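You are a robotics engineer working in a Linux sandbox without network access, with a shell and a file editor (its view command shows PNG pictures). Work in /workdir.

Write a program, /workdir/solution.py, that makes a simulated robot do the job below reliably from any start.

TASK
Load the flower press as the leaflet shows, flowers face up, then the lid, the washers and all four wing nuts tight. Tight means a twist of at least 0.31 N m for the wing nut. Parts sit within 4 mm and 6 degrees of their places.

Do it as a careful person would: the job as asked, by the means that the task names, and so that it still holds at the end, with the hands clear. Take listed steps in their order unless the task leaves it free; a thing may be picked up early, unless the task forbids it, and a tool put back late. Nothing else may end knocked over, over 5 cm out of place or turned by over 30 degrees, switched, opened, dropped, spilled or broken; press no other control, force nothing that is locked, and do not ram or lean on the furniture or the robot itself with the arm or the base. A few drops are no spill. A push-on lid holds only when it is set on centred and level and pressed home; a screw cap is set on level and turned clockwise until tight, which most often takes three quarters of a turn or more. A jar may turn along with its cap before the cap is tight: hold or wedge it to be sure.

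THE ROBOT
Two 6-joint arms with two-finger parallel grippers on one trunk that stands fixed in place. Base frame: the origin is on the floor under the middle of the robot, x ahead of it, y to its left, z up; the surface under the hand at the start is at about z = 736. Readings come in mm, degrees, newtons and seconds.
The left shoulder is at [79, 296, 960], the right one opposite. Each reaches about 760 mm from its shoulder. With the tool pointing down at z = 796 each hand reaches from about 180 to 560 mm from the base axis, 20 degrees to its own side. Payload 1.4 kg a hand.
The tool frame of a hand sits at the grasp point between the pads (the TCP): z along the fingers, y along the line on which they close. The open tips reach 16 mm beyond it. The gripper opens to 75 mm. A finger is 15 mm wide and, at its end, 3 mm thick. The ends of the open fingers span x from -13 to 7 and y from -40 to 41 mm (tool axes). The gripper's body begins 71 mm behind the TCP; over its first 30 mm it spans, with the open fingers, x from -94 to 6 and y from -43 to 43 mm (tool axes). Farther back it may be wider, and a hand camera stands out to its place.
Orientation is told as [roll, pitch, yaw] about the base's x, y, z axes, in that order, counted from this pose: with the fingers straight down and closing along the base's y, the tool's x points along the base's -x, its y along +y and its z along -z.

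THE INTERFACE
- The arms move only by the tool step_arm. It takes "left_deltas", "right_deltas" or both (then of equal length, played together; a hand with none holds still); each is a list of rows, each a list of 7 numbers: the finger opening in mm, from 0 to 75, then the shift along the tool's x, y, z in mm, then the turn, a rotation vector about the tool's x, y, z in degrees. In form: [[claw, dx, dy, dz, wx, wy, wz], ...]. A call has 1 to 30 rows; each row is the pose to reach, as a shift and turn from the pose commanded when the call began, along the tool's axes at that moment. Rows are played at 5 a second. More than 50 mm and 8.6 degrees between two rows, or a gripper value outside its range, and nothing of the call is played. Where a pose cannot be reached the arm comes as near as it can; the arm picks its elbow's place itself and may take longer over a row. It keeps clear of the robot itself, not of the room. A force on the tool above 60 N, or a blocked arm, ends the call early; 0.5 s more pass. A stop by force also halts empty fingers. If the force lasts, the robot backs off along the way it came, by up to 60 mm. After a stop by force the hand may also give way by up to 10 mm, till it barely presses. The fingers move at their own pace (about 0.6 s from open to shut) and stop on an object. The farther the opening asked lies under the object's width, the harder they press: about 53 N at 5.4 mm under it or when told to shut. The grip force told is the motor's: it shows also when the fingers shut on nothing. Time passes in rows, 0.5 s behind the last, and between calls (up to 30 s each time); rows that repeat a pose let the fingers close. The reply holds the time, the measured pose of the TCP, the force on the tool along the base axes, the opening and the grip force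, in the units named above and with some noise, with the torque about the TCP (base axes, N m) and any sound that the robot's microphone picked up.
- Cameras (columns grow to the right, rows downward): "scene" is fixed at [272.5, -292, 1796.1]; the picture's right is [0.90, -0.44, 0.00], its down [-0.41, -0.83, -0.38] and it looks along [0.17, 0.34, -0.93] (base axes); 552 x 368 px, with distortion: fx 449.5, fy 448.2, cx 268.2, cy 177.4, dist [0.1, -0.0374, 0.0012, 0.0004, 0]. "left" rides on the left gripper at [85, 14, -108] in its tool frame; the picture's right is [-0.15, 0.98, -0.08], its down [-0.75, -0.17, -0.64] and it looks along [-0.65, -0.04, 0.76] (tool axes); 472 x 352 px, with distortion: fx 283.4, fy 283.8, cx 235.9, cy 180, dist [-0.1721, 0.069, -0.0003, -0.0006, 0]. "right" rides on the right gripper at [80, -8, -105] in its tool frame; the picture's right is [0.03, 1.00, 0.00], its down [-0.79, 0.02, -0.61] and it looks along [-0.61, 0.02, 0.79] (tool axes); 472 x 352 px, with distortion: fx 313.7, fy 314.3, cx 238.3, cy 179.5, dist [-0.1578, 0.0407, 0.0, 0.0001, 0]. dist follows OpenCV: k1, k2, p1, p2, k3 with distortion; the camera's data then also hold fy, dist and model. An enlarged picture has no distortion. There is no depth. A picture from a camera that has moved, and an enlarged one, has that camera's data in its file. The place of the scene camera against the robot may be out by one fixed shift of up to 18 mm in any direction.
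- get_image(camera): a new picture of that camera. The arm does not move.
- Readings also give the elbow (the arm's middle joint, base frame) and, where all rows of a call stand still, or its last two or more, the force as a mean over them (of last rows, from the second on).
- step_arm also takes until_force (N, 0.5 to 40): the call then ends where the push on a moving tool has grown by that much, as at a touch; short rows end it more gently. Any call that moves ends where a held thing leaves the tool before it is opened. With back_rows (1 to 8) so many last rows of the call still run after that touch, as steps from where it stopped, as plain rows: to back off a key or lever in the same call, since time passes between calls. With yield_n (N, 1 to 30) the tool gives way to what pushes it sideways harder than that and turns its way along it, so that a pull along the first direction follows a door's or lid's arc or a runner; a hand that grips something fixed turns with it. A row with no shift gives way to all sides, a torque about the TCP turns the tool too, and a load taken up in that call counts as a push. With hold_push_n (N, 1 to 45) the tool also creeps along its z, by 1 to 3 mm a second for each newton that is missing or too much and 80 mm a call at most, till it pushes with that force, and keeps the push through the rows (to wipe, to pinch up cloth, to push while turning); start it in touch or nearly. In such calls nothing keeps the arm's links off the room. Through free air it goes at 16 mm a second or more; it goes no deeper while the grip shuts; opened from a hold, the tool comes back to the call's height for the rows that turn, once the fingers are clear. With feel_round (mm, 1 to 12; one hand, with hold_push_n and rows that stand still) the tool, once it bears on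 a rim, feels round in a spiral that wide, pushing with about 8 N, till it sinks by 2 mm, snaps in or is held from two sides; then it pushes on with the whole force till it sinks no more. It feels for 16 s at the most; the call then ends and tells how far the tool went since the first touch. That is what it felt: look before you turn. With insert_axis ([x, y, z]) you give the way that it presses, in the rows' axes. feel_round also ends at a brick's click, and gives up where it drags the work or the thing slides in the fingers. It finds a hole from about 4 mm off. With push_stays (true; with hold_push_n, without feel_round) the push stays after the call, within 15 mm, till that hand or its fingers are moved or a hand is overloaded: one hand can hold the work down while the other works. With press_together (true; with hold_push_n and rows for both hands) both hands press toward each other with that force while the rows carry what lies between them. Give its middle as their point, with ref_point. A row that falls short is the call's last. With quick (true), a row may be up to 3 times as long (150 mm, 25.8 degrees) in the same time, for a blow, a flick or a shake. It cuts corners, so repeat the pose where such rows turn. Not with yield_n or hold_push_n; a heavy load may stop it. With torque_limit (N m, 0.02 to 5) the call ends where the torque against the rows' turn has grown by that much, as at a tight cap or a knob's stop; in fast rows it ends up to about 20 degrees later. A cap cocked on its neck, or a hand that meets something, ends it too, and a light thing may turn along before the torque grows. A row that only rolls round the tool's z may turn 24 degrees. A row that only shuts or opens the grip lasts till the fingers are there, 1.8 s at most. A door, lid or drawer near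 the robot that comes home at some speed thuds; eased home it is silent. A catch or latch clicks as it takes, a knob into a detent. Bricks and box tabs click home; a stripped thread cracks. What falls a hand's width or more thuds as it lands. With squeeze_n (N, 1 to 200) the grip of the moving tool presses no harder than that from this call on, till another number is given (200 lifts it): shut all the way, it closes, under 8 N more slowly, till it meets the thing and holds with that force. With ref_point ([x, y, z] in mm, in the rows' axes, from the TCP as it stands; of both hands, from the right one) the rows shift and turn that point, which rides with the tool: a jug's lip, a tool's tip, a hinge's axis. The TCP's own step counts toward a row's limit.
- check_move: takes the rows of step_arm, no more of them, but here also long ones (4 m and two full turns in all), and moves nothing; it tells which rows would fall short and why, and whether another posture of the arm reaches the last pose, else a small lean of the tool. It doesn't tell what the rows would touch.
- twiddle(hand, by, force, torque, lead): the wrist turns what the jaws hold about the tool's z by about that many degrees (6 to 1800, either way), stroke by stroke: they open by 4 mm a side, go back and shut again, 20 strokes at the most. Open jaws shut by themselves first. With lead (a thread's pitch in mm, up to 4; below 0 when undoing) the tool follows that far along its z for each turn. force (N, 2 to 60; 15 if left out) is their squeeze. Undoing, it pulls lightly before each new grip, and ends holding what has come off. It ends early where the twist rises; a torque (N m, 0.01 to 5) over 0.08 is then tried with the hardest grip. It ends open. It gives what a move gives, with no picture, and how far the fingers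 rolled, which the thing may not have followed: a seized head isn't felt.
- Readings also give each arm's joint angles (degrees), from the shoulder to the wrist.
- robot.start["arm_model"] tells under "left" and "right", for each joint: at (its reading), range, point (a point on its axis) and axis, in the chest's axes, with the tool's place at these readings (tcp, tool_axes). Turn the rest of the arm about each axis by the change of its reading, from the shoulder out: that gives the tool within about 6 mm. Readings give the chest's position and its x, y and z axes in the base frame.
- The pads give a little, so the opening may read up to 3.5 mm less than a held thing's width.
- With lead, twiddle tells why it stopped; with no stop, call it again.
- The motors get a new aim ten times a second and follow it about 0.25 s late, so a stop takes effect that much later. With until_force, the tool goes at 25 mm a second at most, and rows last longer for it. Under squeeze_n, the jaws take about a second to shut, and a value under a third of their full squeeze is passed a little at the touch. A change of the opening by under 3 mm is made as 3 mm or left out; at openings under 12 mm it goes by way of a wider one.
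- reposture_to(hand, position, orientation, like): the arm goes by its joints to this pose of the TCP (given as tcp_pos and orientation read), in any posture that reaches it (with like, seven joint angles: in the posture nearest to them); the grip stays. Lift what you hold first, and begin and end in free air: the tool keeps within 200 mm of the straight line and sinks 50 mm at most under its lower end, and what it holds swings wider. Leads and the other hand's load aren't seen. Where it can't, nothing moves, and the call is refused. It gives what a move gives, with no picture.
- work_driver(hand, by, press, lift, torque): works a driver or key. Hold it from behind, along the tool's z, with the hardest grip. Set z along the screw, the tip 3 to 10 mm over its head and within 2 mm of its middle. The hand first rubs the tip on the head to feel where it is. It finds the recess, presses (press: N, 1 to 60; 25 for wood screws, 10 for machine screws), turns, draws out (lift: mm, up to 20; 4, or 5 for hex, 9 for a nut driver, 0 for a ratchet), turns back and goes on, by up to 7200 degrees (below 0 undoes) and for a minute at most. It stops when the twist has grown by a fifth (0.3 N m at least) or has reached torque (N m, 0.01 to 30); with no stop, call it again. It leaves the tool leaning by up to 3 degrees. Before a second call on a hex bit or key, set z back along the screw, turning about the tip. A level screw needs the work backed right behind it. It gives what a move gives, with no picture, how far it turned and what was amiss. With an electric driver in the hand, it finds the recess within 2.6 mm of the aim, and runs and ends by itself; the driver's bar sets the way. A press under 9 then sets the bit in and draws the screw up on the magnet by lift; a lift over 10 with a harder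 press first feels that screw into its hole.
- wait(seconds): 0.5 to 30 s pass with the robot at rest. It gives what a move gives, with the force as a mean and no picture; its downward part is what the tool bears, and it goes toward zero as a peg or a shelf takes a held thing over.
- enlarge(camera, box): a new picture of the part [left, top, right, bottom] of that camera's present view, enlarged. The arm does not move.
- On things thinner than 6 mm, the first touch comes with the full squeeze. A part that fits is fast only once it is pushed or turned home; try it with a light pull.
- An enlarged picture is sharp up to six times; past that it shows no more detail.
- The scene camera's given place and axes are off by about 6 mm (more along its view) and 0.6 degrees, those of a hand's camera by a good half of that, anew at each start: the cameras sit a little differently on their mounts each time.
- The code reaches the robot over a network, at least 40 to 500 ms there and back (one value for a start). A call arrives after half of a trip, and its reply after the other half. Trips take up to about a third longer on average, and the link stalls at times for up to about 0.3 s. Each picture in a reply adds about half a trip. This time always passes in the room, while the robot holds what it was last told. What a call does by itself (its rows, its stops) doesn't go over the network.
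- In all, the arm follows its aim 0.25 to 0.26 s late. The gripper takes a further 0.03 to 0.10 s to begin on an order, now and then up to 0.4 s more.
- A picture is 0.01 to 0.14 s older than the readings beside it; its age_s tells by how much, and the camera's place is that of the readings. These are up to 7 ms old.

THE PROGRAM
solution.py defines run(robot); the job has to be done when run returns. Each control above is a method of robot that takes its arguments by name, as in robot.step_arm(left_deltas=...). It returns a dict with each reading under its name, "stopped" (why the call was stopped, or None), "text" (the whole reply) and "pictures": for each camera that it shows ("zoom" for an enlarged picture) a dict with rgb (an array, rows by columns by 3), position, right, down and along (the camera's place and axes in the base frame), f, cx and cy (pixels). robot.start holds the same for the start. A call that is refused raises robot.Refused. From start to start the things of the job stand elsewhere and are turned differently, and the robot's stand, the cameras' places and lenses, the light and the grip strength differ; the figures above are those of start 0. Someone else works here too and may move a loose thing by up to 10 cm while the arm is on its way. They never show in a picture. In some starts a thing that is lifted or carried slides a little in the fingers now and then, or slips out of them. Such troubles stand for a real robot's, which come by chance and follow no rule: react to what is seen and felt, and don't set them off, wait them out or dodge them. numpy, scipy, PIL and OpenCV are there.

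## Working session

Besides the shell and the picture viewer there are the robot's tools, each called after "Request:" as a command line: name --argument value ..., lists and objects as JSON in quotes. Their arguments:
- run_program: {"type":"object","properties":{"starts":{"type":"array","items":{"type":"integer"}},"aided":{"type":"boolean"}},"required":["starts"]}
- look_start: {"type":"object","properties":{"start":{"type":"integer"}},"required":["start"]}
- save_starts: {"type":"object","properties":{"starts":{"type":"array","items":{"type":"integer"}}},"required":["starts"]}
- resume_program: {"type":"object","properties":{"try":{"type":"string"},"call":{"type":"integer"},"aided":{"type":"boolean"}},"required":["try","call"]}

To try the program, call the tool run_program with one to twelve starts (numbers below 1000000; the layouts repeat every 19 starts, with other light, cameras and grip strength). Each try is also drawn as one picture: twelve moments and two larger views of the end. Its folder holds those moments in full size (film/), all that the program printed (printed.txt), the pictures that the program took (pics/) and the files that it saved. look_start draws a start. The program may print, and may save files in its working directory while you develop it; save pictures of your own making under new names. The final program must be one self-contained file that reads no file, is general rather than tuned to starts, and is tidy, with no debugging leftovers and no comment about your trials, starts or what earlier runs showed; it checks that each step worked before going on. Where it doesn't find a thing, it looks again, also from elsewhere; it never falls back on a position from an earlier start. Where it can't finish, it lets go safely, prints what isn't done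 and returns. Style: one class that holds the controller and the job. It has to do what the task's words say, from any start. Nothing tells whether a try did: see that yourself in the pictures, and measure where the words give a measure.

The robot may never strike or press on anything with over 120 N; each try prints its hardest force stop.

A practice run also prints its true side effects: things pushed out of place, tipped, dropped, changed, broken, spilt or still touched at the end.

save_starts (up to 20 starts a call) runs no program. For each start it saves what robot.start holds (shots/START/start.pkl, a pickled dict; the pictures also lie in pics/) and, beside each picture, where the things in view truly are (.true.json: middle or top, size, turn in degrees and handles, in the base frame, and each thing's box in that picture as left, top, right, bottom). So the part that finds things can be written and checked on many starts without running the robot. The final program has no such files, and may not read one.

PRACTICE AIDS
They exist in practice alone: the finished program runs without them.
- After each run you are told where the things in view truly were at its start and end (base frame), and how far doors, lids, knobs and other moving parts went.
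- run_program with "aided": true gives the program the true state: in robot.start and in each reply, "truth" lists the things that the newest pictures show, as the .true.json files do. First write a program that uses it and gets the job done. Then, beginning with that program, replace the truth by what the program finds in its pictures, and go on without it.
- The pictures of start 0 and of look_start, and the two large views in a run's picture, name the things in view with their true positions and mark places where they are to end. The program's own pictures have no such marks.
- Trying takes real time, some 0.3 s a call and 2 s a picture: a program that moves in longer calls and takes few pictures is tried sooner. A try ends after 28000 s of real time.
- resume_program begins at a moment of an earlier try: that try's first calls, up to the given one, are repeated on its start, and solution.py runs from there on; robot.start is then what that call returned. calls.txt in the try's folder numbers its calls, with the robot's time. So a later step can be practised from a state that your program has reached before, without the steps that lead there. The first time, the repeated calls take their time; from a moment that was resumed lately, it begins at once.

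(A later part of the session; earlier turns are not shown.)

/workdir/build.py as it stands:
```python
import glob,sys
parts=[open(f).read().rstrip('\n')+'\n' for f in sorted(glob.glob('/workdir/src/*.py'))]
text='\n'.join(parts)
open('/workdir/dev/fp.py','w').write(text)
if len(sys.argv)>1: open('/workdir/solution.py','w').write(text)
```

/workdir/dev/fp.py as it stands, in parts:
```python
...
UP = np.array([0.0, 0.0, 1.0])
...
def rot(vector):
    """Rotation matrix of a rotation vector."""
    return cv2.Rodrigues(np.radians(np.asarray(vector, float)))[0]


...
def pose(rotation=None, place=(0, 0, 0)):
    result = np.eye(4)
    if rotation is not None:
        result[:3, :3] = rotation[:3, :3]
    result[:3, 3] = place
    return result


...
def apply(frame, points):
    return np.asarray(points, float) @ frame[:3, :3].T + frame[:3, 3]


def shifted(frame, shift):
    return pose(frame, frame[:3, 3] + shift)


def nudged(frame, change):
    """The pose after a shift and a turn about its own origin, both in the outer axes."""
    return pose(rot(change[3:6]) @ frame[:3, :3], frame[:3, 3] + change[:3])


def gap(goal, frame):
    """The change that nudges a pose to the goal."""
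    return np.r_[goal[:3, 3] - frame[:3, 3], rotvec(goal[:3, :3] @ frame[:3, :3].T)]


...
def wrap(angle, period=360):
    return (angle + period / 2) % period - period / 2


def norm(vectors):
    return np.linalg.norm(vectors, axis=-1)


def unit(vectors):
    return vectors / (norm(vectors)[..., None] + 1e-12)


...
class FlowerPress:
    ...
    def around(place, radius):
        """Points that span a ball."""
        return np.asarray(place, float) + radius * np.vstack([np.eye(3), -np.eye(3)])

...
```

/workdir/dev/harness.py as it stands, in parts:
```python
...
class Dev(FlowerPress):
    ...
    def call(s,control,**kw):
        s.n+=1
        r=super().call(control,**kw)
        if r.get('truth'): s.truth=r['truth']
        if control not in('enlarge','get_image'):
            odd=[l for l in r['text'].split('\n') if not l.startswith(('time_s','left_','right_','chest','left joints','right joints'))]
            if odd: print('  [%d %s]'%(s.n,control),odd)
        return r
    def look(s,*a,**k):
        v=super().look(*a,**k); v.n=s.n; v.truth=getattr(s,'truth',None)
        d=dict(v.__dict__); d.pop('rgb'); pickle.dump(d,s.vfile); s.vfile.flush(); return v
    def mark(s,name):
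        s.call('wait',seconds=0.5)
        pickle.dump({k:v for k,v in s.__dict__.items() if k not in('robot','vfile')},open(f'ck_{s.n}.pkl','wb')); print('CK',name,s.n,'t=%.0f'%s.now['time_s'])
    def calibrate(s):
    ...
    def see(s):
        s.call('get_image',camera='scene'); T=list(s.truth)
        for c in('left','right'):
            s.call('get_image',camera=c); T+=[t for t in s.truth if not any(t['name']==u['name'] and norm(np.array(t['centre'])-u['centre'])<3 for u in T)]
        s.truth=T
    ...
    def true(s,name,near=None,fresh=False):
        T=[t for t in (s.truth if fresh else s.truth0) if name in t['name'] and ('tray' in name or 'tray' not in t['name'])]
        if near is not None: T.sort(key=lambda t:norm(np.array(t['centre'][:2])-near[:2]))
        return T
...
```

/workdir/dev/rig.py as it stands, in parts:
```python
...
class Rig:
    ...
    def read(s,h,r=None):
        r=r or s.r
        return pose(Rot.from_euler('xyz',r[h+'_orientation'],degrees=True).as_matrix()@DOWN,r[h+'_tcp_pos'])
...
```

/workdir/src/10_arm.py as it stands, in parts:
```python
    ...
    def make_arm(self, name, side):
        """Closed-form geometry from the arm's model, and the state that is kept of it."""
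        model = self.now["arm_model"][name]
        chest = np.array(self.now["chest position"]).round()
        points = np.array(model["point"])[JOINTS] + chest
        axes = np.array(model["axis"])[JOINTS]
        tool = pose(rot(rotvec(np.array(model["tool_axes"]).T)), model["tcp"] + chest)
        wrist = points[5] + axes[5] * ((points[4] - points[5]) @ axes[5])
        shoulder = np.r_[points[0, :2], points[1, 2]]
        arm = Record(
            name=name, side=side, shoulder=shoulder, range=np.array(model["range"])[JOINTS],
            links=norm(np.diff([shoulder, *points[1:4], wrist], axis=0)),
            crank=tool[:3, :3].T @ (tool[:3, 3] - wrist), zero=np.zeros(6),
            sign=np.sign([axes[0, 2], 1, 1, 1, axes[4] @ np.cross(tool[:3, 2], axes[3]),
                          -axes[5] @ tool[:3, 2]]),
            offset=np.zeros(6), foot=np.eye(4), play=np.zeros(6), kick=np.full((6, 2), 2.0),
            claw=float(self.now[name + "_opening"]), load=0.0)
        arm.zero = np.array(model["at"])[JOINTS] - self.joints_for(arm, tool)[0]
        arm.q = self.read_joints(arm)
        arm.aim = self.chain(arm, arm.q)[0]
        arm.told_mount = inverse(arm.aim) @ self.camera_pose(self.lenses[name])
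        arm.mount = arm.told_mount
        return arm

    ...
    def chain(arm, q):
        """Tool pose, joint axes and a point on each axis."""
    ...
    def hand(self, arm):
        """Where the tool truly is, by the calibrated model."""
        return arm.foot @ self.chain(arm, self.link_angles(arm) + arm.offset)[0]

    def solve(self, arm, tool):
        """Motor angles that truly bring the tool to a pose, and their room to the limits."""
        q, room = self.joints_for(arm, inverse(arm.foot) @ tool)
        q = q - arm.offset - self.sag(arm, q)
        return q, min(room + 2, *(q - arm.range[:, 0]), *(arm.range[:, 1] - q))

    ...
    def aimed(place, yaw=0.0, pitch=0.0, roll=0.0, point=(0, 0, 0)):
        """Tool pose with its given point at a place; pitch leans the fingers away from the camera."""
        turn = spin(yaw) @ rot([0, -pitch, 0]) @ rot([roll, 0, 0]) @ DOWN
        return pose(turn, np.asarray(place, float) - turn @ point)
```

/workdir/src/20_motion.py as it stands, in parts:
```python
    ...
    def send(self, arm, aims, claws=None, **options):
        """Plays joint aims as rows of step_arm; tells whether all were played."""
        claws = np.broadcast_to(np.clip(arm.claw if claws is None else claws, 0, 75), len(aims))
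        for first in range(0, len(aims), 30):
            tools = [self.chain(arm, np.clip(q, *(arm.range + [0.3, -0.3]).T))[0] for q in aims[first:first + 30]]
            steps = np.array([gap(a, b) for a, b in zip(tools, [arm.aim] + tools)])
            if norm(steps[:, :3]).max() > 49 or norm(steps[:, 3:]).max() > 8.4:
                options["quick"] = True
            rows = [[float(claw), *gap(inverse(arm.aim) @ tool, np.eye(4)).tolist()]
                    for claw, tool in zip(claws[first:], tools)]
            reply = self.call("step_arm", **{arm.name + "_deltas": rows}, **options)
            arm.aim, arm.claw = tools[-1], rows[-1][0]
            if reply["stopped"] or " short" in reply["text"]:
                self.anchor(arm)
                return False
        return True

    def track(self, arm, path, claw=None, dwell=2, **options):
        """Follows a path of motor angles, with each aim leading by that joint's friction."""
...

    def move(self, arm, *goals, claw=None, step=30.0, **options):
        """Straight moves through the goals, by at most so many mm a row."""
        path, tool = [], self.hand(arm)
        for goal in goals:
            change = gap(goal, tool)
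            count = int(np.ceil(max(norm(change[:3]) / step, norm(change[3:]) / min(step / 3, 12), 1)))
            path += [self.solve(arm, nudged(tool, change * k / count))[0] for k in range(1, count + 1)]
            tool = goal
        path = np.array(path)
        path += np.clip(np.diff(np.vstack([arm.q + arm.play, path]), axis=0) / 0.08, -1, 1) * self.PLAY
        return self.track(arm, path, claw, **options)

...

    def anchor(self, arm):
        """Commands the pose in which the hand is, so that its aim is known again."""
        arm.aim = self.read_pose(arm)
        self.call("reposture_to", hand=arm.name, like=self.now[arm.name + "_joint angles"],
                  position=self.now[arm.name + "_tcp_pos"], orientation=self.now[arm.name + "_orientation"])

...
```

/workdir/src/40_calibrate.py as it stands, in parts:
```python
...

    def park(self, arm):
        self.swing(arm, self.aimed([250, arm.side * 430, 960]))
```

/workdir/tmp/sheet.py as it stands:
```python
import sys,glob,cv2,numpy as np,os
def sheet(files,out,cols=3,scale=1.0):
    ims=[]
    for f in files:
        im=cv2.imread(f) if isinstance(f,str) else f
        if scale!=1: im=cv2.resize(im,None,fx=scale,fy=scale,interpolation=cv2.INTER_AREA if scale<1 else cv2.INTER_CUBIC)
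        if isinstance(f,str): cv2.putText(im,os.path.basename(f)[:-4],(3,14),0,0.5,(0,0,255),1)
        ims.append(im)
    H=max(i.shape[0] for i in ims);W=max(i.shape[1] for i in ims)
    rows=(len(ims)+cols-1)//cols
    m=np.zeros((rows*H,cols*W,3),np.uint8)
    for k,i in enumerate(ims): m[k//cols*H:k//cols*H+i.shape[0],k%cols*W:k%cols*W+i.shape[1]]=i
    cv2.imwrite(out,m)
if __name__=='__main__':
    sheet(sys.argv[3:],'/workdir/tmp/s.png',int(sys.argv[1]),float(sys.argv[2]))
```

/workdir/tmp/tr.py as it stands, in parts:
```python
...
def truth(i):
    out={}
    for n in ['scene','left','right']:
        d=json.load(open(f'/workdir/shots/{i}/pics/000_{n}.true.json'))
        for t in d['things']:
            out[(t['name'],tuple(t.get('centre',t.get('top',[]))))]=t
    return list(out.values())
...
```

Request:
resume_program --try "011_start18" --call 213 --aided true

```text
start 18: the program ran to its end; ended at 444 s after 72 calls; force stops 0; side effects: fp nut0 is still touched; picture: runs/012_start18/film.png
truly, at the start (base frame, mm): flower press base middle [517.0, 114.0, 782.0], turned -98.0 degrees; spacer card middle [425.0, 285.0, 763.0], turned 96.0 degrees; daisy blotter middle [476.0, 429.0, 763.0], turned 98.0 degrees; spacer card middle [630.0, 313.0, 763.0], turned 101.0 degrees; fern blotter middle [566.0, 303.0, 763.0], turned -80.0 degrees; spacer card middle [487.0, 293.0, 763.0], turned -81.0 degrees; pansy blotter middle [542.0, 435.0, 763.0], turned -82.0 degrees; spacer card middle [611.0, 446.0, 763.0], turned 102.0 degrees; flower press lid middle [563.0, -76.0, 777.0], turned 59.0 degrees; thick washer middle [514.0, -27.0, 761.0], turned -95.0 degrees; thick washer middle [512.0, -146.0, 761.0], turned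 -77.0 degrees; thick washer middle [513.0, -198.0, 761.0], turned -81.0 degrees; wing nut middle [354.0, -18.0, 755.0], turned -144.0 degrees; wing nut middle [437.0, -102.0, 759.0], turned 109.0 degrees; wing nut middle [422.0, -253.0, 755.0], turned 177.0 degrees; wing nut middle [430.0, -188.0, 759.0], turned 117.0 degrees
truly, at the end (base frame, mm): flower press base middle [325.0, -20.0, 782.0], turned -52.0 degrees; spacer card middle [425.0, 285.0, 763.0], turned 96.0 degrees; daisy blotter middle [476.0, 429.0, 763.0], turned 98.0 degrees; spacer card middle [630.0, 313.0, 763.0], turned 101.0 degrees; fern blotter middle [566.0, 303.0, 763.0], turned -80.0 degrees; spacer card middle [487.0, 293.0, 763.0], turned -81.0 degrees; pansy blotter middle [542.0, 435.0, 763.0], turned -82.0 degrees; spacer card middle [611.0, 446.0, 763.0], turned 102.0 degrees; flower press lid middle [532.0, -125.0, 777.0], turned 79.0 degrees; thick washer middle [469.0, -95.0, 761.0], turned -74.0 degrees; thick washer middle [507.0, -208.0, 761.0], turned -56.0 degrees; thick washer middle [526.0, -257.0, 761.0], turned -60.0 degrees; wing nut middle [334.0, -76.0, 814.0], turned -60.0 degrees; wing nut middle [441.0, -345.0, 755.0], turned 178.0 degrees; wing nut tray middle [510.0, -175.0, 753.0], turned -69.0 degrees; blotter tray middle [517.0, 366.0, 754.0], turned -83.0 degrees
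, (150, 12), (180, -20)]
[-1.45  3.5   0.51] [ 1.4   1.3   1.4   0.1  -0.09  0.07] ([335.0, -73.0, 817.0], [809.0, 826.0], 51.0, 0, ([324.0, -17.0, 782.0], -49.0))
   [-0.77  0.54 -0.72] 29.8 ([335.0, -73.0, 817.0], [809.0, 826.0], 51.0, 0, ([324.0, -18.0, 782.0], -50.0))
0 [-1.9   1.98 -0.39] [ 0.3   0.8   0.2   0.09 -0.11  0.03] ([334.0, -74.0, 817.0], [808.0, 826.0], -127.0, 0, ([324.0, -18.0, 782.0], -50.0)) 329.5
   [-0.56  0.58 -0.3 ] 29.6 ([334.0, -74.0, 817.0], [808.0, 825.0], -127.0, 0, ([324.0, -18.0, 782.0], -50.0))
1 [-1.2   1.4   0.14] [-0.9   0.4  -0.1   0.12 -0.07  0.06] ([334.0, -74.0, 817.0], [808.0, 825.0], 54.0, 0, ([324.0, -18.0, 782.0], -50.0)) 345.4
   [-0.06  1.06 -1.23] 29.6 ([334.0, -74.0, 816.0], [808.0, 825.0], 54.0, 0, ([324.0, -18.0, 782.0], -50.0))
2 [-1.9   1.52 -1.33] [-1.2  -0.6   0.1   0.1  -0.09 -0.01] ([334.0, -74.0, 816.0], [807.0, 825.0], -124.0, 0, ([324.0, -19.0, 782.0], -51.0)) 361.9
   [-0.15  0.8  -1.43] 29.6 ([334.0, -74.0, 816.0], [807.0, 825.0], -124.0, 0, ([324.0, -19.0, 782.0], -51.0))
3 [-2.    0.5  -1.39] [ 0.5   0.1   0.7   0.06 -0.07  0.07] ([333.0, -75.0, 816.0], [807.0, 824.0], 58.0, 0, ([324.0, -19.0, 782.0], -51.0)) 377.9
   [ 0.07  1.07 -1.3 ] 29.4 ([334.0, -75.0, 815.0], [807.0, 824.0], 59.0, 0, ([324.0, -19.0, 782.0], -51.0))
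4 [-2.01 -0.08 -1.38] [-0.4  -0.3  -0.6   0.11 -0.08  0.06] ([333.0, -76.0, 815.0], [806.0, 824.0], -119.0, 0, ([324.0, -20.0, 782.0], -52.0)) 394.0
   [ 0.5   0.65 -0.76] 29.2 ([334.0, -75.0, 815.0], [806.0, 823.0], -118.0, 0, ([325.0, -19.0, 782.0], -51.0))
  [265 step_arm] ['stopped in row 10 (right hand): the held thing left the tool; the commanded pose is now the measured one']
5 [ 0.26 -1.83 -0.6 ] [-0.1   0.7   1.6   0.04 -0.07  0.01] ([334.0, -75.0, 815.0], [806.0, 823.0], -119.0, 0, ([325.0, -20.0, 782.0], -52.0)) 407.5
   [0.22 0.41 0.52] 29.2 ([335.0, -75.0, 815.0], [806.0, 824.0], -119.0, 0, ([325.0, -19.0, 782.0], -51.0))
  [274 step_arm] ['stopped in row 27 (right hand): the held thing left the tool; the commanded pose is now the measured one']
6 [-0.68  0.57 -0.12] [ 1.1  -0.6   1.3   0.05  0.   -0.05] ([335.0, -75.0, 815.0], [806.0, 823.0], 118.0, 0, ([325.0, -19.0, 782.0], -51.0)) 426.4
   [-0.7  -0.14 -0.  ] 23.5 ([335.0, -75.0, 815.0], [806.0, 823.0], 118.0, 0, ([325.0, -19.0, 782.0], -51.0))
7 [-0.82  0.07  0.29] [ 1.    0.3   0.6   0.07 -0.06  0.1 ] ([334.0, -76.0, 814.0], [805.0, 823.0], -60.0, 0, ([325.0, -20.0, 782.0], -52.0)) 442.4
CK turned 285 t=444
```

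```bash
cd /workdir && head -9 runs/012_start18/printed.txt | cut -c1-220 && python3 tmp/sheet.py 3 0.8 runs/012_start18/pics/*zoom.png
```

```text
([335.0, -71.0, 821.0], [812.0, 829.0], -180.0, 0, ([322.0, -16.0, 782.0], -49.0))
2 [-0.03  0.01  2.85  0.13 -0.13  0.  ] [ 0.5   0.7  -0.1  -0.05 -0.04 -0.02] ([335.0, -72.0, 818.0], [809.0, 826.0], -180.0, 0, ([323.0, -16.0, 782.0], -48.0))
4 [-0.02  0.03  3.12  0.11 -0.11  0.  ] [1.6  0.5  0.4  0.02 0.   0.03] ([335.0, -72.0, 818.0], [809.0, 826.0], -180.0, 0, ([323.0, -16.0, 782.0], -48.0))
6 [ 0.01  0.07  3.73  0.13 -0.13  0.  ] [1.2  2.1  1.7  0.05 0.04 0.04] ([335.0, -72.0, 818.0], [809.0, 826.0], -180.0, 0, ([323.0, -16.0, 782.0], -48.0))
8 [ 0.07  0.12  3.98  0.15 -0.15  0.01] [1.9  1.5  3.2  0.02 0.03 0.  ] ([335.0, -72.0, 818.0], [809.0, 826.0], -180.0, 0, ([323.0, -16.0, 782.0], -48.0))
[(-90, -5), (-60, 26), (-30, 40), (0, 38), (30, 37), (60, 37), (90, 38), (120, 40), (150, 12), (180, -20)]
[-1.45  3.5   0.51] [ 1.4   1.3   1.4   0.1  -0.09  0.07] ([335.0, -73.0, 817.0], [809.0, 826.0], 51.0, 0, ([324.0, -17.0, 782.0], -49.0))
   [-0.77  0.54 -0.72] 29.8 ([335.0, -73.0, 817.0], [809.0, 826.0], 51.0, 0, ([324.0, -18.0, 782.0], -50.0))
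0 [-1.9   1.98 -0.39] [ 0.3   0.8   0.2   0.09 -0.11  0.03] ([334.0, -74.0, 817.0], [808.0, 826.0], -127.0, 0, ([324.0, -18.0, 782.0], -50.0)) 329.5
```

View /workdir/tmp/s.png

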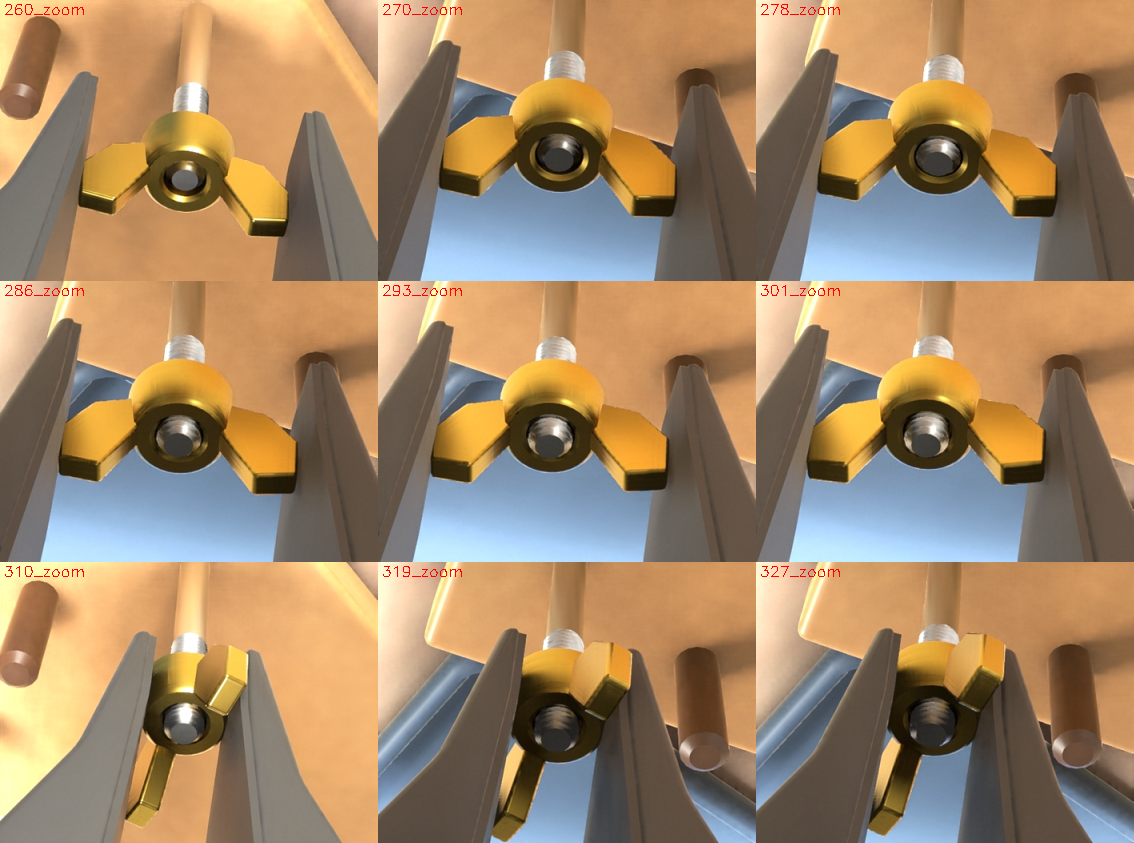

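```bash
cd /workdir
cat tmp/tr.py; python3 - <<'EOF'
import sys; sys.path.insert(0,'tmp')
from tr import *
for i in range(19):
    T=truth(i)
    print(i,[(t['name'][:9],[int(v) for v in t['centre'][:2]],[int(v) for v in t['size']],int(t['yaw'])) for t in T if 'tray' in t['name'] or 'base' in t['name'] or 'leaf' in t['name']])
print(set(t['name'] for i in range(19) for t in truth(i)))
EOF
```

```text
import json
def truth(i):
    out={}
    for n in ['scene','left','right']:
        d=json.load(open(f'/workdir/shots/{i}/pics/000_{n}.true.json'))
        for t in d['things']:
            out[(t['name'],tuple(t.get('centre',t.get('top',[]))))]=t
    return list(out.values())
if __name__=='__main__':
  T={i:truth(i) for i in range(20)}
  names=sorted({t['name'] for i in T for t in T[i]})
  print(names)
  for n in names:
    if n in('spacer card','fern blotter','pansy blotter'): continue
    print(n)
    for i in T:
        s=''
        for t in T[i]:
            if t['name']==n:
                s+=' %s %s y%d t%d|'%([int(x) for x in t['centre']],[int(x) for x in t['size']] if not s else '',t['yaw'],t['tilt'])
                ex={k:v for k,v in t.items() if k not in('name','centre','size','yaw','tilt','box','foot_top_z')}
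                if ex: s+=str(ex)
                if n=='thick washer': break
        if s: print(' ',i,s)
0 [('flower pr', [547, 99], [159, 95, 73], 51)]
1 [('flower pr', [532, 10], [150, 90, 69], 71), ('blotter t', [537, 258], [286, 296, 14], -96)]
2 [('flower pr', [502, 67], [164, 98, 76], -108), ('wing nut ', [514, -179], [259, 259, 14], -106)]
3 [('flower pr', [521, 100], [153, 92, 71], 5), ('blotter t', [504, 379], [299, 309, 14], -84)]
4 [('flower pr', [517, 9], [162, 97, 75], 95)]
5 [('flower pr', [514, 19], [150, 90, 69], -158)]
6 [('flower pr', [523, 34], [153, 92, 71], 130)]
7 [('flower pr', [550, -29], [163, 98, 75], -172)]
8 [('flower pr', [527, 5], [158, 95, 73], -180)]
9 [('flower pr', [551, 95], [152, 91, 70], -169)]
10 [('flower pr', [528, 14], [157, 94, 73], 104), ('wing nut ', [569, -230], [254, 254, 15], -80)]
11 [('flower pr', [498, 190], [149, 89, 69], -157)]
12 [('flower pr', [525, 169], [162, 97, 75], 153)]
13 [('flower pr', [511, 89], [148, 89, 68], 7)]
14 [('flower pr', [491, -81], [157, 94, 73], 169)]
15 [('flower pr', [547, 93], [155, 93, 72], -109)]
16 [('flower pr', [545, 149], [152, 91, 70], 101)]
17 [('flower pr', [513, 104], [148, 89, 68], -160)]
18 [('flower pr', [517, 114], [152, 91, 70], -98)]
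{'blotter tray', 'flower press base', 'wing nut tray', 'thick washer', 'wing nut', 'iron', 'flower press lid', 'daisy blotter', 'pansy blotter', 'spacer card', 'fern blotter'}
```

```bash
cd /workdir && python3 - <<'EOF'
import re
p='src/20_motion.py'; t=open(p).read()
a=t.index('    def move(self'); b=t.index('    def anchor(self')
new='''    def line(self, arm, start, goal, step):
        """Motor angles along a straight move, by at most so many mm a row."""
        change = gap(goal, start)
        count = int(np.ceil(max(norm(change[:3]) / step, norm(change[3:]) / min(step / 2.5, 20), 1)))
        return [self.solve(arm, nudged(start, change * k / count))[0] for k in range(1, count + 1)]

    @staticmethod
    def arc(start, goal):
        """Motor angles along a move that is straight in the joints and eases in and out."""
        count = int(np.ceil(max(*np.abs(goal - start) / [5, 5, 6, 8, 8, 13], 1)))
        share = np.arange(1, count + 1) / count
        return list(start + np.outer(share - 0.07 * np.sin(2 * np.pi * share), goal - start))

    def move(self, arm, *goals, claw=None, step=30.0, path=(), **options):
        """Straight moves through the goals, after a path that leads to the first if one is given."""
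        path, stations = list(path), [self.hand(arm)] * (not path) + list(goals)
        for start, goal in zip(stations, stations[1:]):
            path += self.line(arm, start, goal, step)
        way = np.clip(np.diff(np.vstack([arm.q + arm.play, path]), axis=0) / 0.08, -1, 1)
        return self.track(arm, path + way * self.PLAY, claw, **options)

    def swing(self, arm, goal, claw=None):
        return self.track(arm, self.arc(arm.q, self.solve(arm, goal)[0]), claw)

    def raised(self, arm, tool, height):
        """The pose lifted until the hand and what it holds are so high above the table."""
        lowest = apply(tool, self.hand_points(arm.claw, arm.held))[:, 2].min()
        return shifted(tool, UP * max(0.0, self.table + height - lowest))

    def travel(self, arm, goal, claw=None, height=100.0):
        """Goes up, across everything on the table and down to a pose; the other arm makes room."""
        for other in self.arms:
            if other is not arm and not other.parked:
                self.park(other)
        return self.cross(arm, goal, claw, height)

    def cross(self, arm, goal, claw=None, height=100.0):
        arm.parked = False
        start, end = self.raised(arm, self.hand(arm), height), self.raised(arm, goal, height)
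        path = self.line(arm, self.hand(arm), start, 25)
        claws = [arm.claw] * len(path)
        for q in self.arc(path[-1], self.solve(arm, end)[0])[:-1]:
            tool = arm.foot @ self.chain(arm, q + arm.offset)[0]
            path.append(self.solve(arm, self.raised(arm, tool, height))[0])
        return self.move(arm, end, goal, step=20, path=path + [self.solve(arm, end)[0]],
                         claw=None if claw is None else claws + [claw])

    def park(self, arm):
        arm.parked = self.cross(arm, self.aimed([250, arm.side * 430, 960]))

'''
t=t[:a]+new+t[b:]
t=t.replace("""        claws = np.broadcast_to(np.clip(arm.claw if claws is None else claws, 0, 75), len(aims))
""","""        claws = np.clip(np.atleast_1d(arm.claw if claws is None else claws), 0, 75)
        claws = np.pad(claws, (0, len(aims)), "edge")
""")
open(p,'w').write(t)
p='src/40_calibrate.py'; t=open(p).read()
t=t[:t.index('    def park(self')].rstrip()+'\n'
open(p,'w').write(t)
p='src/10_arm.py'; t=open(p).read()
t=t.replace('load=0.0)','load=0.0, held=None, parked=False)')
open(p,'w').write(t)
EOF
cat > src/35_shapes.py <<'EOF'
    # ------------------------------------------------------------------ shapes

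    def hand_points(self, claw, held=None):
        """Points on the outside of the hand and of what it holds, in the tool's axes."""
        half = claw / 2
        side = [(x, half + out, z) for z, back, thick in ((14, -5, 3), (4, -15, 5), (-10, -30, 8), (-30, -52, 11))
                for x in (7.5, (7.5 + back) / 2, back) for out in (0, thick)]
        side += [(-70, half + 12, -45), (-94, 43, -71), (6, 43, -71), (72, 35, -88), (105, 35, -110)]
        points = np.vstack([side, np.array(side) * [1, -1, 1]])
        return points

    def peer(self, arm, place, distance, yaw=None, lean=0):
        """Puts a hand's camera so far from a place, as steeply above it as the arm allows."""
        spot = apply(arm.mount, distance * unit(np.array([0, -0.25, 1])))
        hinge = unit(np.cross(place - arm.shoulder, UP))
        choices = []
        for tilt, turn in product(range(lean, 75, 6), range(-180, 180, 15)):
            tool = pose(rot(hinge * tilt), place) @ self.aimed([0, 0, 0], turn, -24, point=spot)
            q, room = self.solve(arm, tool)
            points = apply(tool, self.hand_points(75))
            if room > 4 and points[:, 2].min() > self.table + 100 and np.abs(points[:, 1]).max() < 600:
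                wrong_way = 0 if yaw is None else abs(wrap(turn - yaw, 180))
                choices.append((tilt + wrong_way + 0.04 * np.abs(q - arm.q).sum() - 0.3 * min(room, 20), tool))
        return bool(choices) and self.travel(arm, min(choices, key=lambda choice: choice[0])[1], claw=75)
EOF
python3 build.py; cat > solution.py <<'EOF'
import sys; sys.path.insert(0,'/workdir/dev')
from harness import *
def run(robot):
    s=Dev(robot); s.calibrate(); s.see(); s.mark('cal'); L,R=s.arms
    for arm,ys in ((L,(530,400,270,140)),(R,(10,-120,-250,-380))):
        for y in ys:
            ok=s.peer(arm,np.array([490,y,s.table]),340,90); v=s.look(arm); print(ok,v.frame[:3,3],arm.q,s.now['time_s'])
        ok=s.peer(arm,np.array([800,50+130*arm.side,s.table+80]),480,0,42); v=s.look(arm); print(ok,v.frame[:3,3],arm.q)
    s.park(R); s.look(); s.see(); s.mark('survey')
EOF
```

```text
(no output)
```

Request:
run_program --starts '[0,18]' --aided true

```text
start 0: the program ran to its end; ended at 52 s after 35 calls; force stops 0; side effects: none; picture: runs/013_start0/film.png
truly, at the start (base frame, mm): flower press base middle [547.0, 99.0, 772.0], turned 51.0 degrees; spacer card middle [609.0, 291.0, 751.0], turned -102.0 degrees; daisy blotter middle [679.0, 271.0, 751.0], turned 69.0 degrees; spacer card middle [457.0, 327.0, 751.0], turned 71.0 degrees; pansy blotter middle [636.0, 433.0, 751.0], turned -86.0 degrees; spacer card middle [560.0, 447.0, 751.0], turned 87.0 degrees; fern blotter middle [717.0, 417.0, 751.0], turned 83.0 degrees; spacer card middle [535.0, 310.0, 751.0], turned -102.0 degrees; flower press lid middle [602.0, -122.0, 767.0], turned -94.0 degrees; thick washer middle [534.0, -56.0, 752.0], turned -92.0 degrees; thick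 washer middle [532.0, -107.0, 752.0], turned 79.0 degrees; thick washer middle [529.0, -166.0, 752.0], turned -96.0 degrees; thick washer middle [525.0, -224.0, 752.0], turned -68.0 degrees; wing nut middle [404.0, -6.0, 742.0], turned 14.0 degrees; wing nut middle [448.0, -288.0, 742.0], turned 86.0 degrees; wing nut middle [386.0, -202.0, 741.0], turned -60.0 degrees
truly, at the end (base frame, mm): flower press base middle [547.0, 99.0, 772.0], turned 51.0 degrees; spacer card middle [609.0, 291.0, 751.0], turned -102.0 degrees; daisy blotter middle [679.0, 271.0, 751.0], turned 69.0 degrees; spacer card middle [457.0, 327.0, 751.0], turned 71.0 degrees; pansy blotter middle [636.0, 433.0, 751.0], turned -86.0 degrees; spacer card middle [560.0, 447.0, 751.0], turned 87.0 degrees; fern blotter middle [717.0, 417.0, 751.0], turned 83.0 degrees; spacer card middle [535.0, 310.0, 751.0], turned -102.0 degrees; flower press lid middle [602.0, -122.0, 767.0], turned -94.0 degrees; thick washer middle [534.0, -56.0, 752.0], turned -92.0 degrees; thick washer middle [532.0, -107.0, 752.0], turned 79.0 degrees; thick washer middle [529.0, -166.0, 752.0], turned -96.0 degrees; thick washer middle [525.0, -224.0, 752.0], turned -68.0 degrees; wing nut middle [404.0, -6.0, 742.0], turned 14.0 degrees; wing nut middle [448.0, -288.0, 742.0], turned 86.0 degrees; wing nut middle [386.0, -202.0, 741.0], turned -60.0 degrees
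CK cal 8 t=9
True [ 481.38  545.24 1078.74] [ -14.18   32.23   77.44   63.13  112.48 -102.51] 12.0
True [ 490.55  413.35 1076.42] [  3.96  33.16  76.45  70.89 113.51 -84.51] 14.7
True [ 454.33  285.7  1072.5 ] [ 22.61  32.93  78.2   72.58 113.8  -64.01] 17.5
True [ 488.59  125.52 1075.73] [ 4.58 40.99 63.56 72.96 67.01 95.69] 22.0
True [ 405.16  236.84 1077.33] [ 8.88 31.69 55.47 63.47 85.42 11.11]
True [ 481.21    5.63 1080.29] [ 20.39  42.98  61.47  66.98  66.71 109.01] 33.3
True [ 490.04 -122.82 1068.24] [ 4.62 39.09 70.71 69.02 65.4  93.4 ] 36.2
True [ 484.47 -252.94 1077.43] [-12.59  41.68  64.4   79.32  65.27  74.5 ] 39.1
True [ 493.85 -377.62 1071.02] [  6.77  40.46  67.89  77.22 111.14 -83.9 ] 43.6
True [ 405.51 -207.81 1056.25] [10.1  27.89 68.07 49.57 79.2   6.59]
CK survey 35 t=52

start 18: the program ran to its end; ended at 57 s after 35 calls; force stops 0; side effects: none; picture: runs/013_start18/film.png
truly, at the start (base frame, mm): flower press base middle [517.0, 114.0, 782.0], turned -98.0 degrees; spacer card middle [425.0, 285.0, 763.0], turned 96.0 degrees; daisy blotter middle [476.0, 429.0, 763.0], turned 98.0 degrees; spacer card middle [630.0, 313.0, 763.0], turned 101.0 degrees; fern blotter middle [566.0, 303.0, 763.0], turned -80.0 degrees; spacer card middle [487.0, 293.0, 763.0], turned -81.0 degrees; pansy blotter middle [542.0, 435.0, 763.0], turned -82.0 degrees; spacer card middle [611.0, 446.0, 763.0], turned 102.0 degrees; flower press lid middle [563.0, -76.0, 777.0], turned 59.0 degrees; thick washer middle [514.0, -27.0, 761.0], turned -95.0 degrees; thick washer middle [512.0, -146.0, 761.0], turned -77.0 degrees; thick washer middle [513.0, -198.0, 761.0], turned -81.0 degrees; wing nut middle [354.0, -18.0, 755.0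], turned -144.0 degrees; wing nut middle [437.0, -102.0, 759.0], turned 109.0 degrees; wing nut middle [422.0, -253.0, 755.0], turned 177.0 degrees; wing nut middle [430.0, -188.0, 759.0], turned 117.0 degrees
truly, at the end (base frame, mm): flower press base middle [517.0, 114.0, 782.0], turned -98.0 degrees; spacer card middle [425.0, 285.0, 763.0], turned 96.0 degrees; daisy blotter middle [476.0, 429.0, 763.0], turned 98.0 degrees; spacer card middle [630.0, 313.0, 763.0], turned 101.0 degrees; fern blotter middle [566.0, 303.0, 763.0], turned -80.0 degrees; spacer card middle [487.0, 293.0, 763.0], turned -81.0 degrees; pansy blotter middle [542.0, 435.0, 763.0], turned -82.0 degrees; spacer card middle [611.0, 446.0, 763.0], turned 102.0 degrees; flower press lid middle [563.0, -76.0, 777.0], turned 59.0 degrees; thick washer middle [514.0, -27.0, 761.0], turned -95.0 degrees; thick washer middle [512.0, -146.0, 761.0], turned -77.0 degrees; thick washer middle [513.0, -198.0, 761.0], turned -81.0 degrees; wing nut middle [354.0, -18.0, 755.0], turned -144.0 degrees; wing nut middle [437.0, -102.0, 759.0], turned 109.0 degrees; wing nut middle [422.0, -253.0, 755.0], turned 177.0 degrees; wing nut middle [430.0, -188.0, 759.0], turned 117.0 degrees
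CK cal 8 t=10
True [ 503.19  526.82 1093.19] [  -9.94   39.12   62.81   69.41  113.4  -100.71] 13.4
True [ 509.75  397.26 1092.05] [  6.8   41.22  59.4   78.18 113.82 -84.22] 16.3
True [ 475.86  269.1  1089.75] [ 23.77  41.59  59.42  79.83 114.02 -65.41] 19.3
True [ 471.4   141.84 1085.94] [ 3.89 34.33 72.11 70.19 67.1  92.4 ] 24.2
True [ 421.18  265.36 1113.42] [ 5.04 38.81 34.33 72.64 83.49  5.11]
True [ 503.01   -2.9  1094.37] [ 18.12  49.37  46.4   75.16  68.49 107.92] 36.6
True [ 507.38 -132.44 1083.49] [ 2.67 44.39 57.68 76.69 67.21 91.98] 39.5
True [ 474.41 -267.1  1082.45] [-14.64  38.92  67.45  75.14  66.    73.1 ] 42.5
True [ 476.17 -368.55 1085.34] [  8.88  34.96  72.89  77.52 113.21 -80.61] 47.0
True [ 407.06 -185.42 1084.51] [13.19 30.91 56.1  57.99 83.3  10.28]
CK survey 35 t=57
```

```bash
cd /workdir && python3 tmp/sheet.py 4 0.9 runs/013_start0/pics/*zoom.png
```

```text
(no output)
```

View /workdir/tmp/s.png

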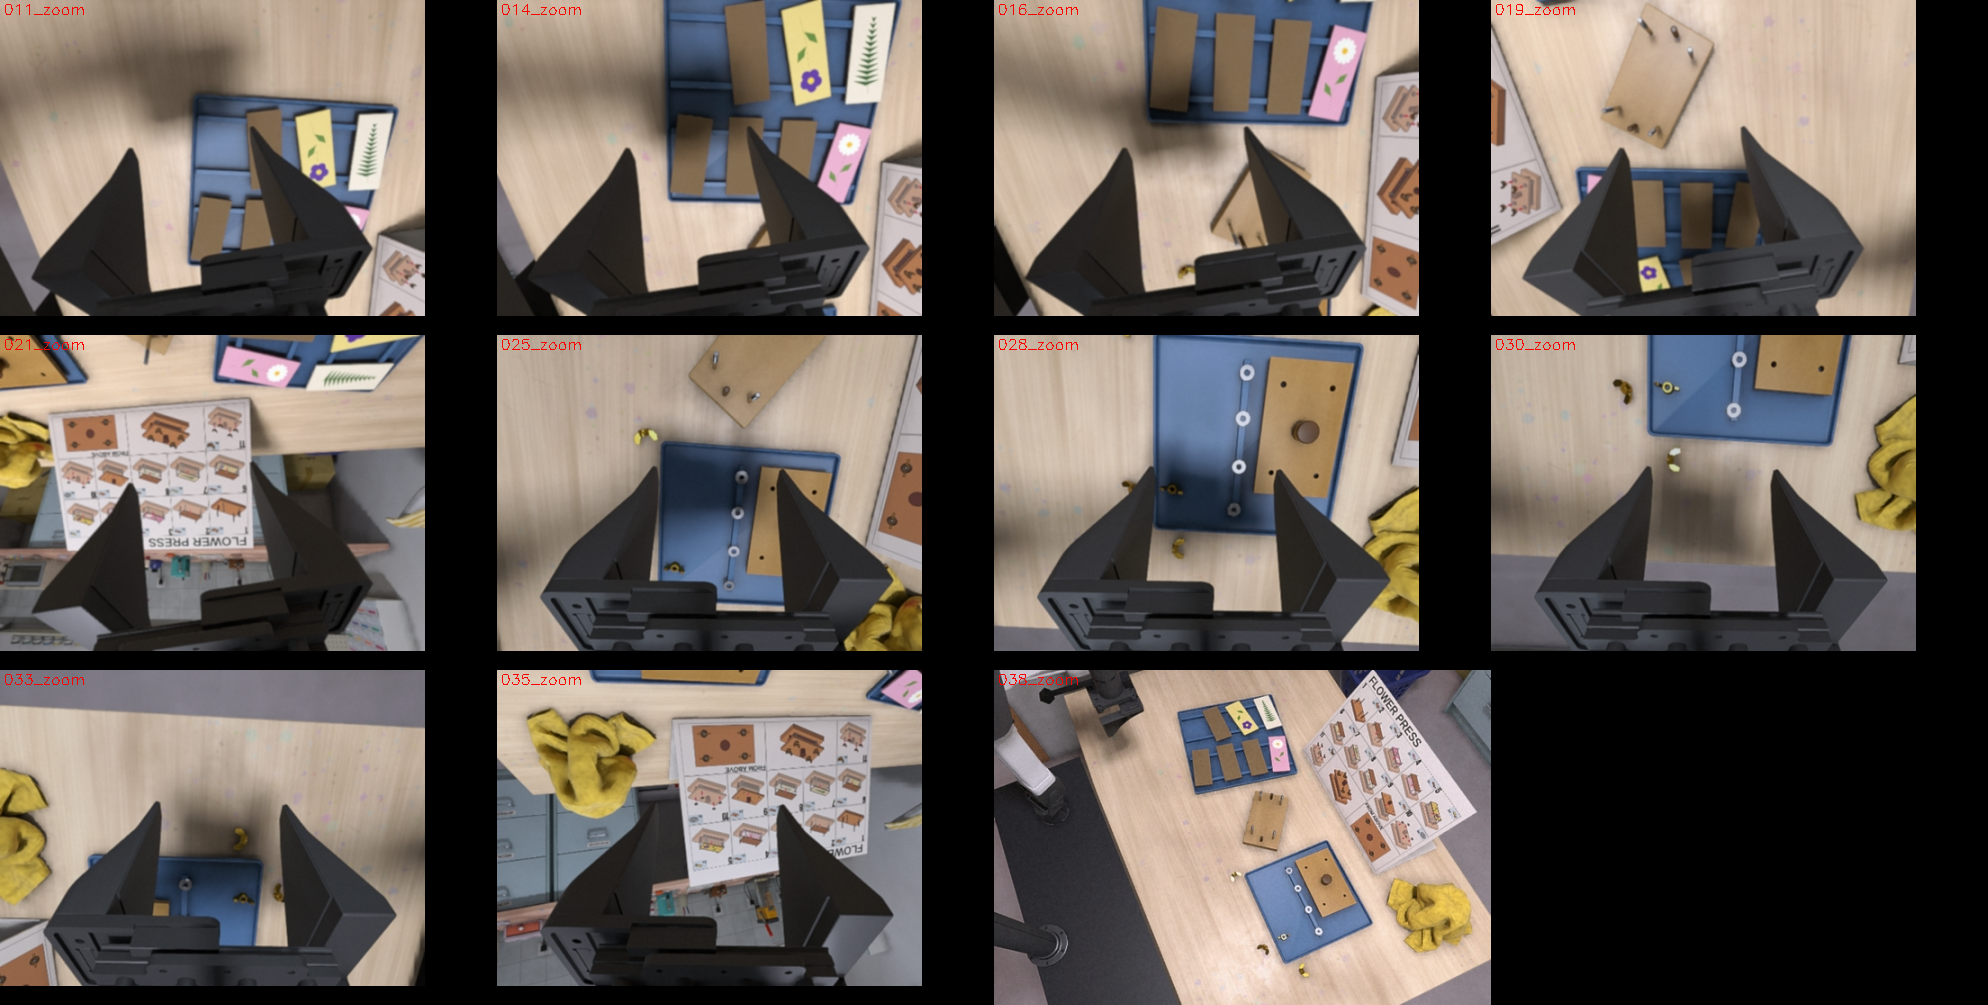

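```bash
cd /workdir && ls runs/003_start4/pics/ runs/002_start1/pics | grep png | tr '\n' ' '; python3 tmp/sheet.py 3 1.1 $(ls runs/003_start4/pics/*zoom.png | head -6)
```

```text
000_left.png 000_right.png 000_scene.png 000_left.png 000_right.png 000_scene.png 001_zoom.png 002_zoom.png 003_zoom.png 004_zoom.png 005_zoom.png 006_zoom.png 007_zoom.png 008_zoom.png 009_zoom.png 010_zoom.png 011_zoom.png 012_zoom.png 
```

View /workdir/tmp/s.png

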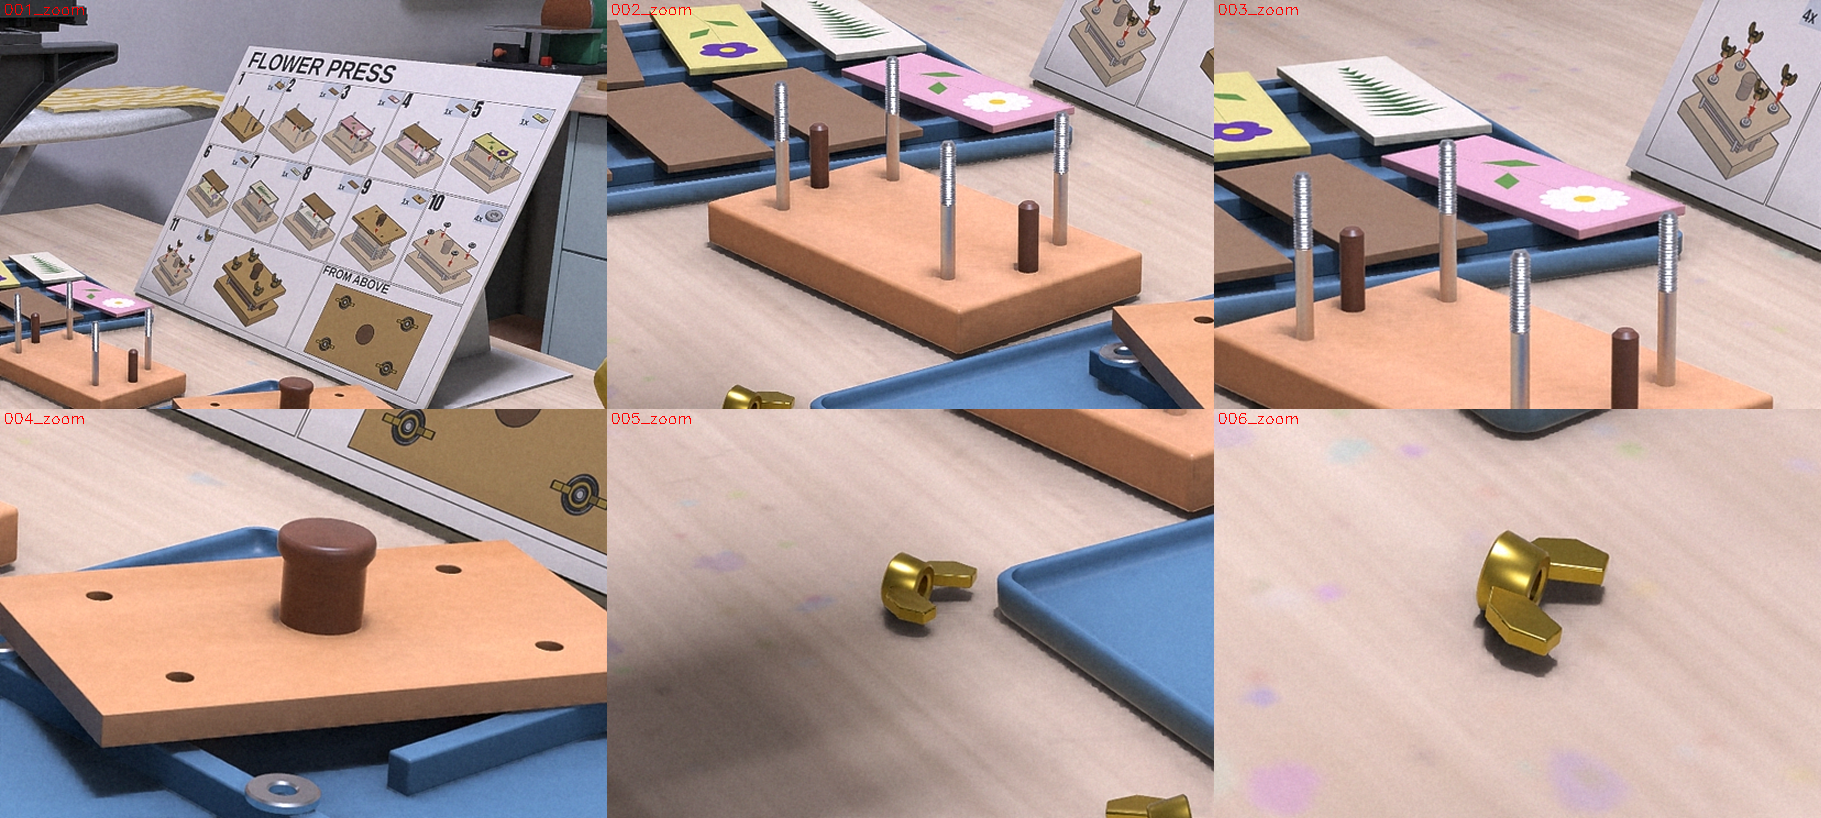

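```bash
cd /workdir && cat > solution.py <<'EOF'
import sys; sys.path.insert(0,'/workdir/dev')
from harness import *
def run(robot):
    sys.stdout=open('log.txt','w',buffering=1)
    s=Dev(robot); s.calibrate(); s.mark('cal'); L,R=s.arms; T=[]
    def note(c):
        s.call('get_image',camera=c); T.extend([t for t in s.truth if not any(t['name']==u['name'] and norm(np.array(t['centre'])-u['centre'])<3 for u in T)])
    s.tags={}
    def look(tag,*a):
        v=s.look(*a); s.tags[v.n]=tag
    for arm,ys in ((L,(530,400,270,140)),(R,(10,-120,-250,-380))):
        for y in ys:
            s.peer(arm,np.array([490,y,s.table]),340,90); look('survey',arm); note(arm.name)
        P=np.array([830,50+50*arm.side,s.table+140]); s.peer(arm,P,520,0,54); look('leaflet',arm)
        for dy in(-150,0,150): look('leafzoom',arm,s.around(P+[0,dy,20],110))
    s.park(R); look('scene'); note('scene'); s.truth0=T; s.mark('survey')
    for arm,things in ((L,s.true('blotter')+s.true('spacer')[:1]+s.true('base')),(R,s.true('lid')+s.true('washer')[:2]+s.true('nut'))):
        for t in things:
            P=np.array(t['centre'])
            for yaw,lean in((90,0),(0,30))[:1+(t['size'][2]>10)]:
                if s.peer(arm,P,270+lean,yaw,lean): look(t,arm,s.around(P,t['size'][0]/2+20))
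    s.park(R); s.mark('end')
EOF
```

```text
(no output)
```

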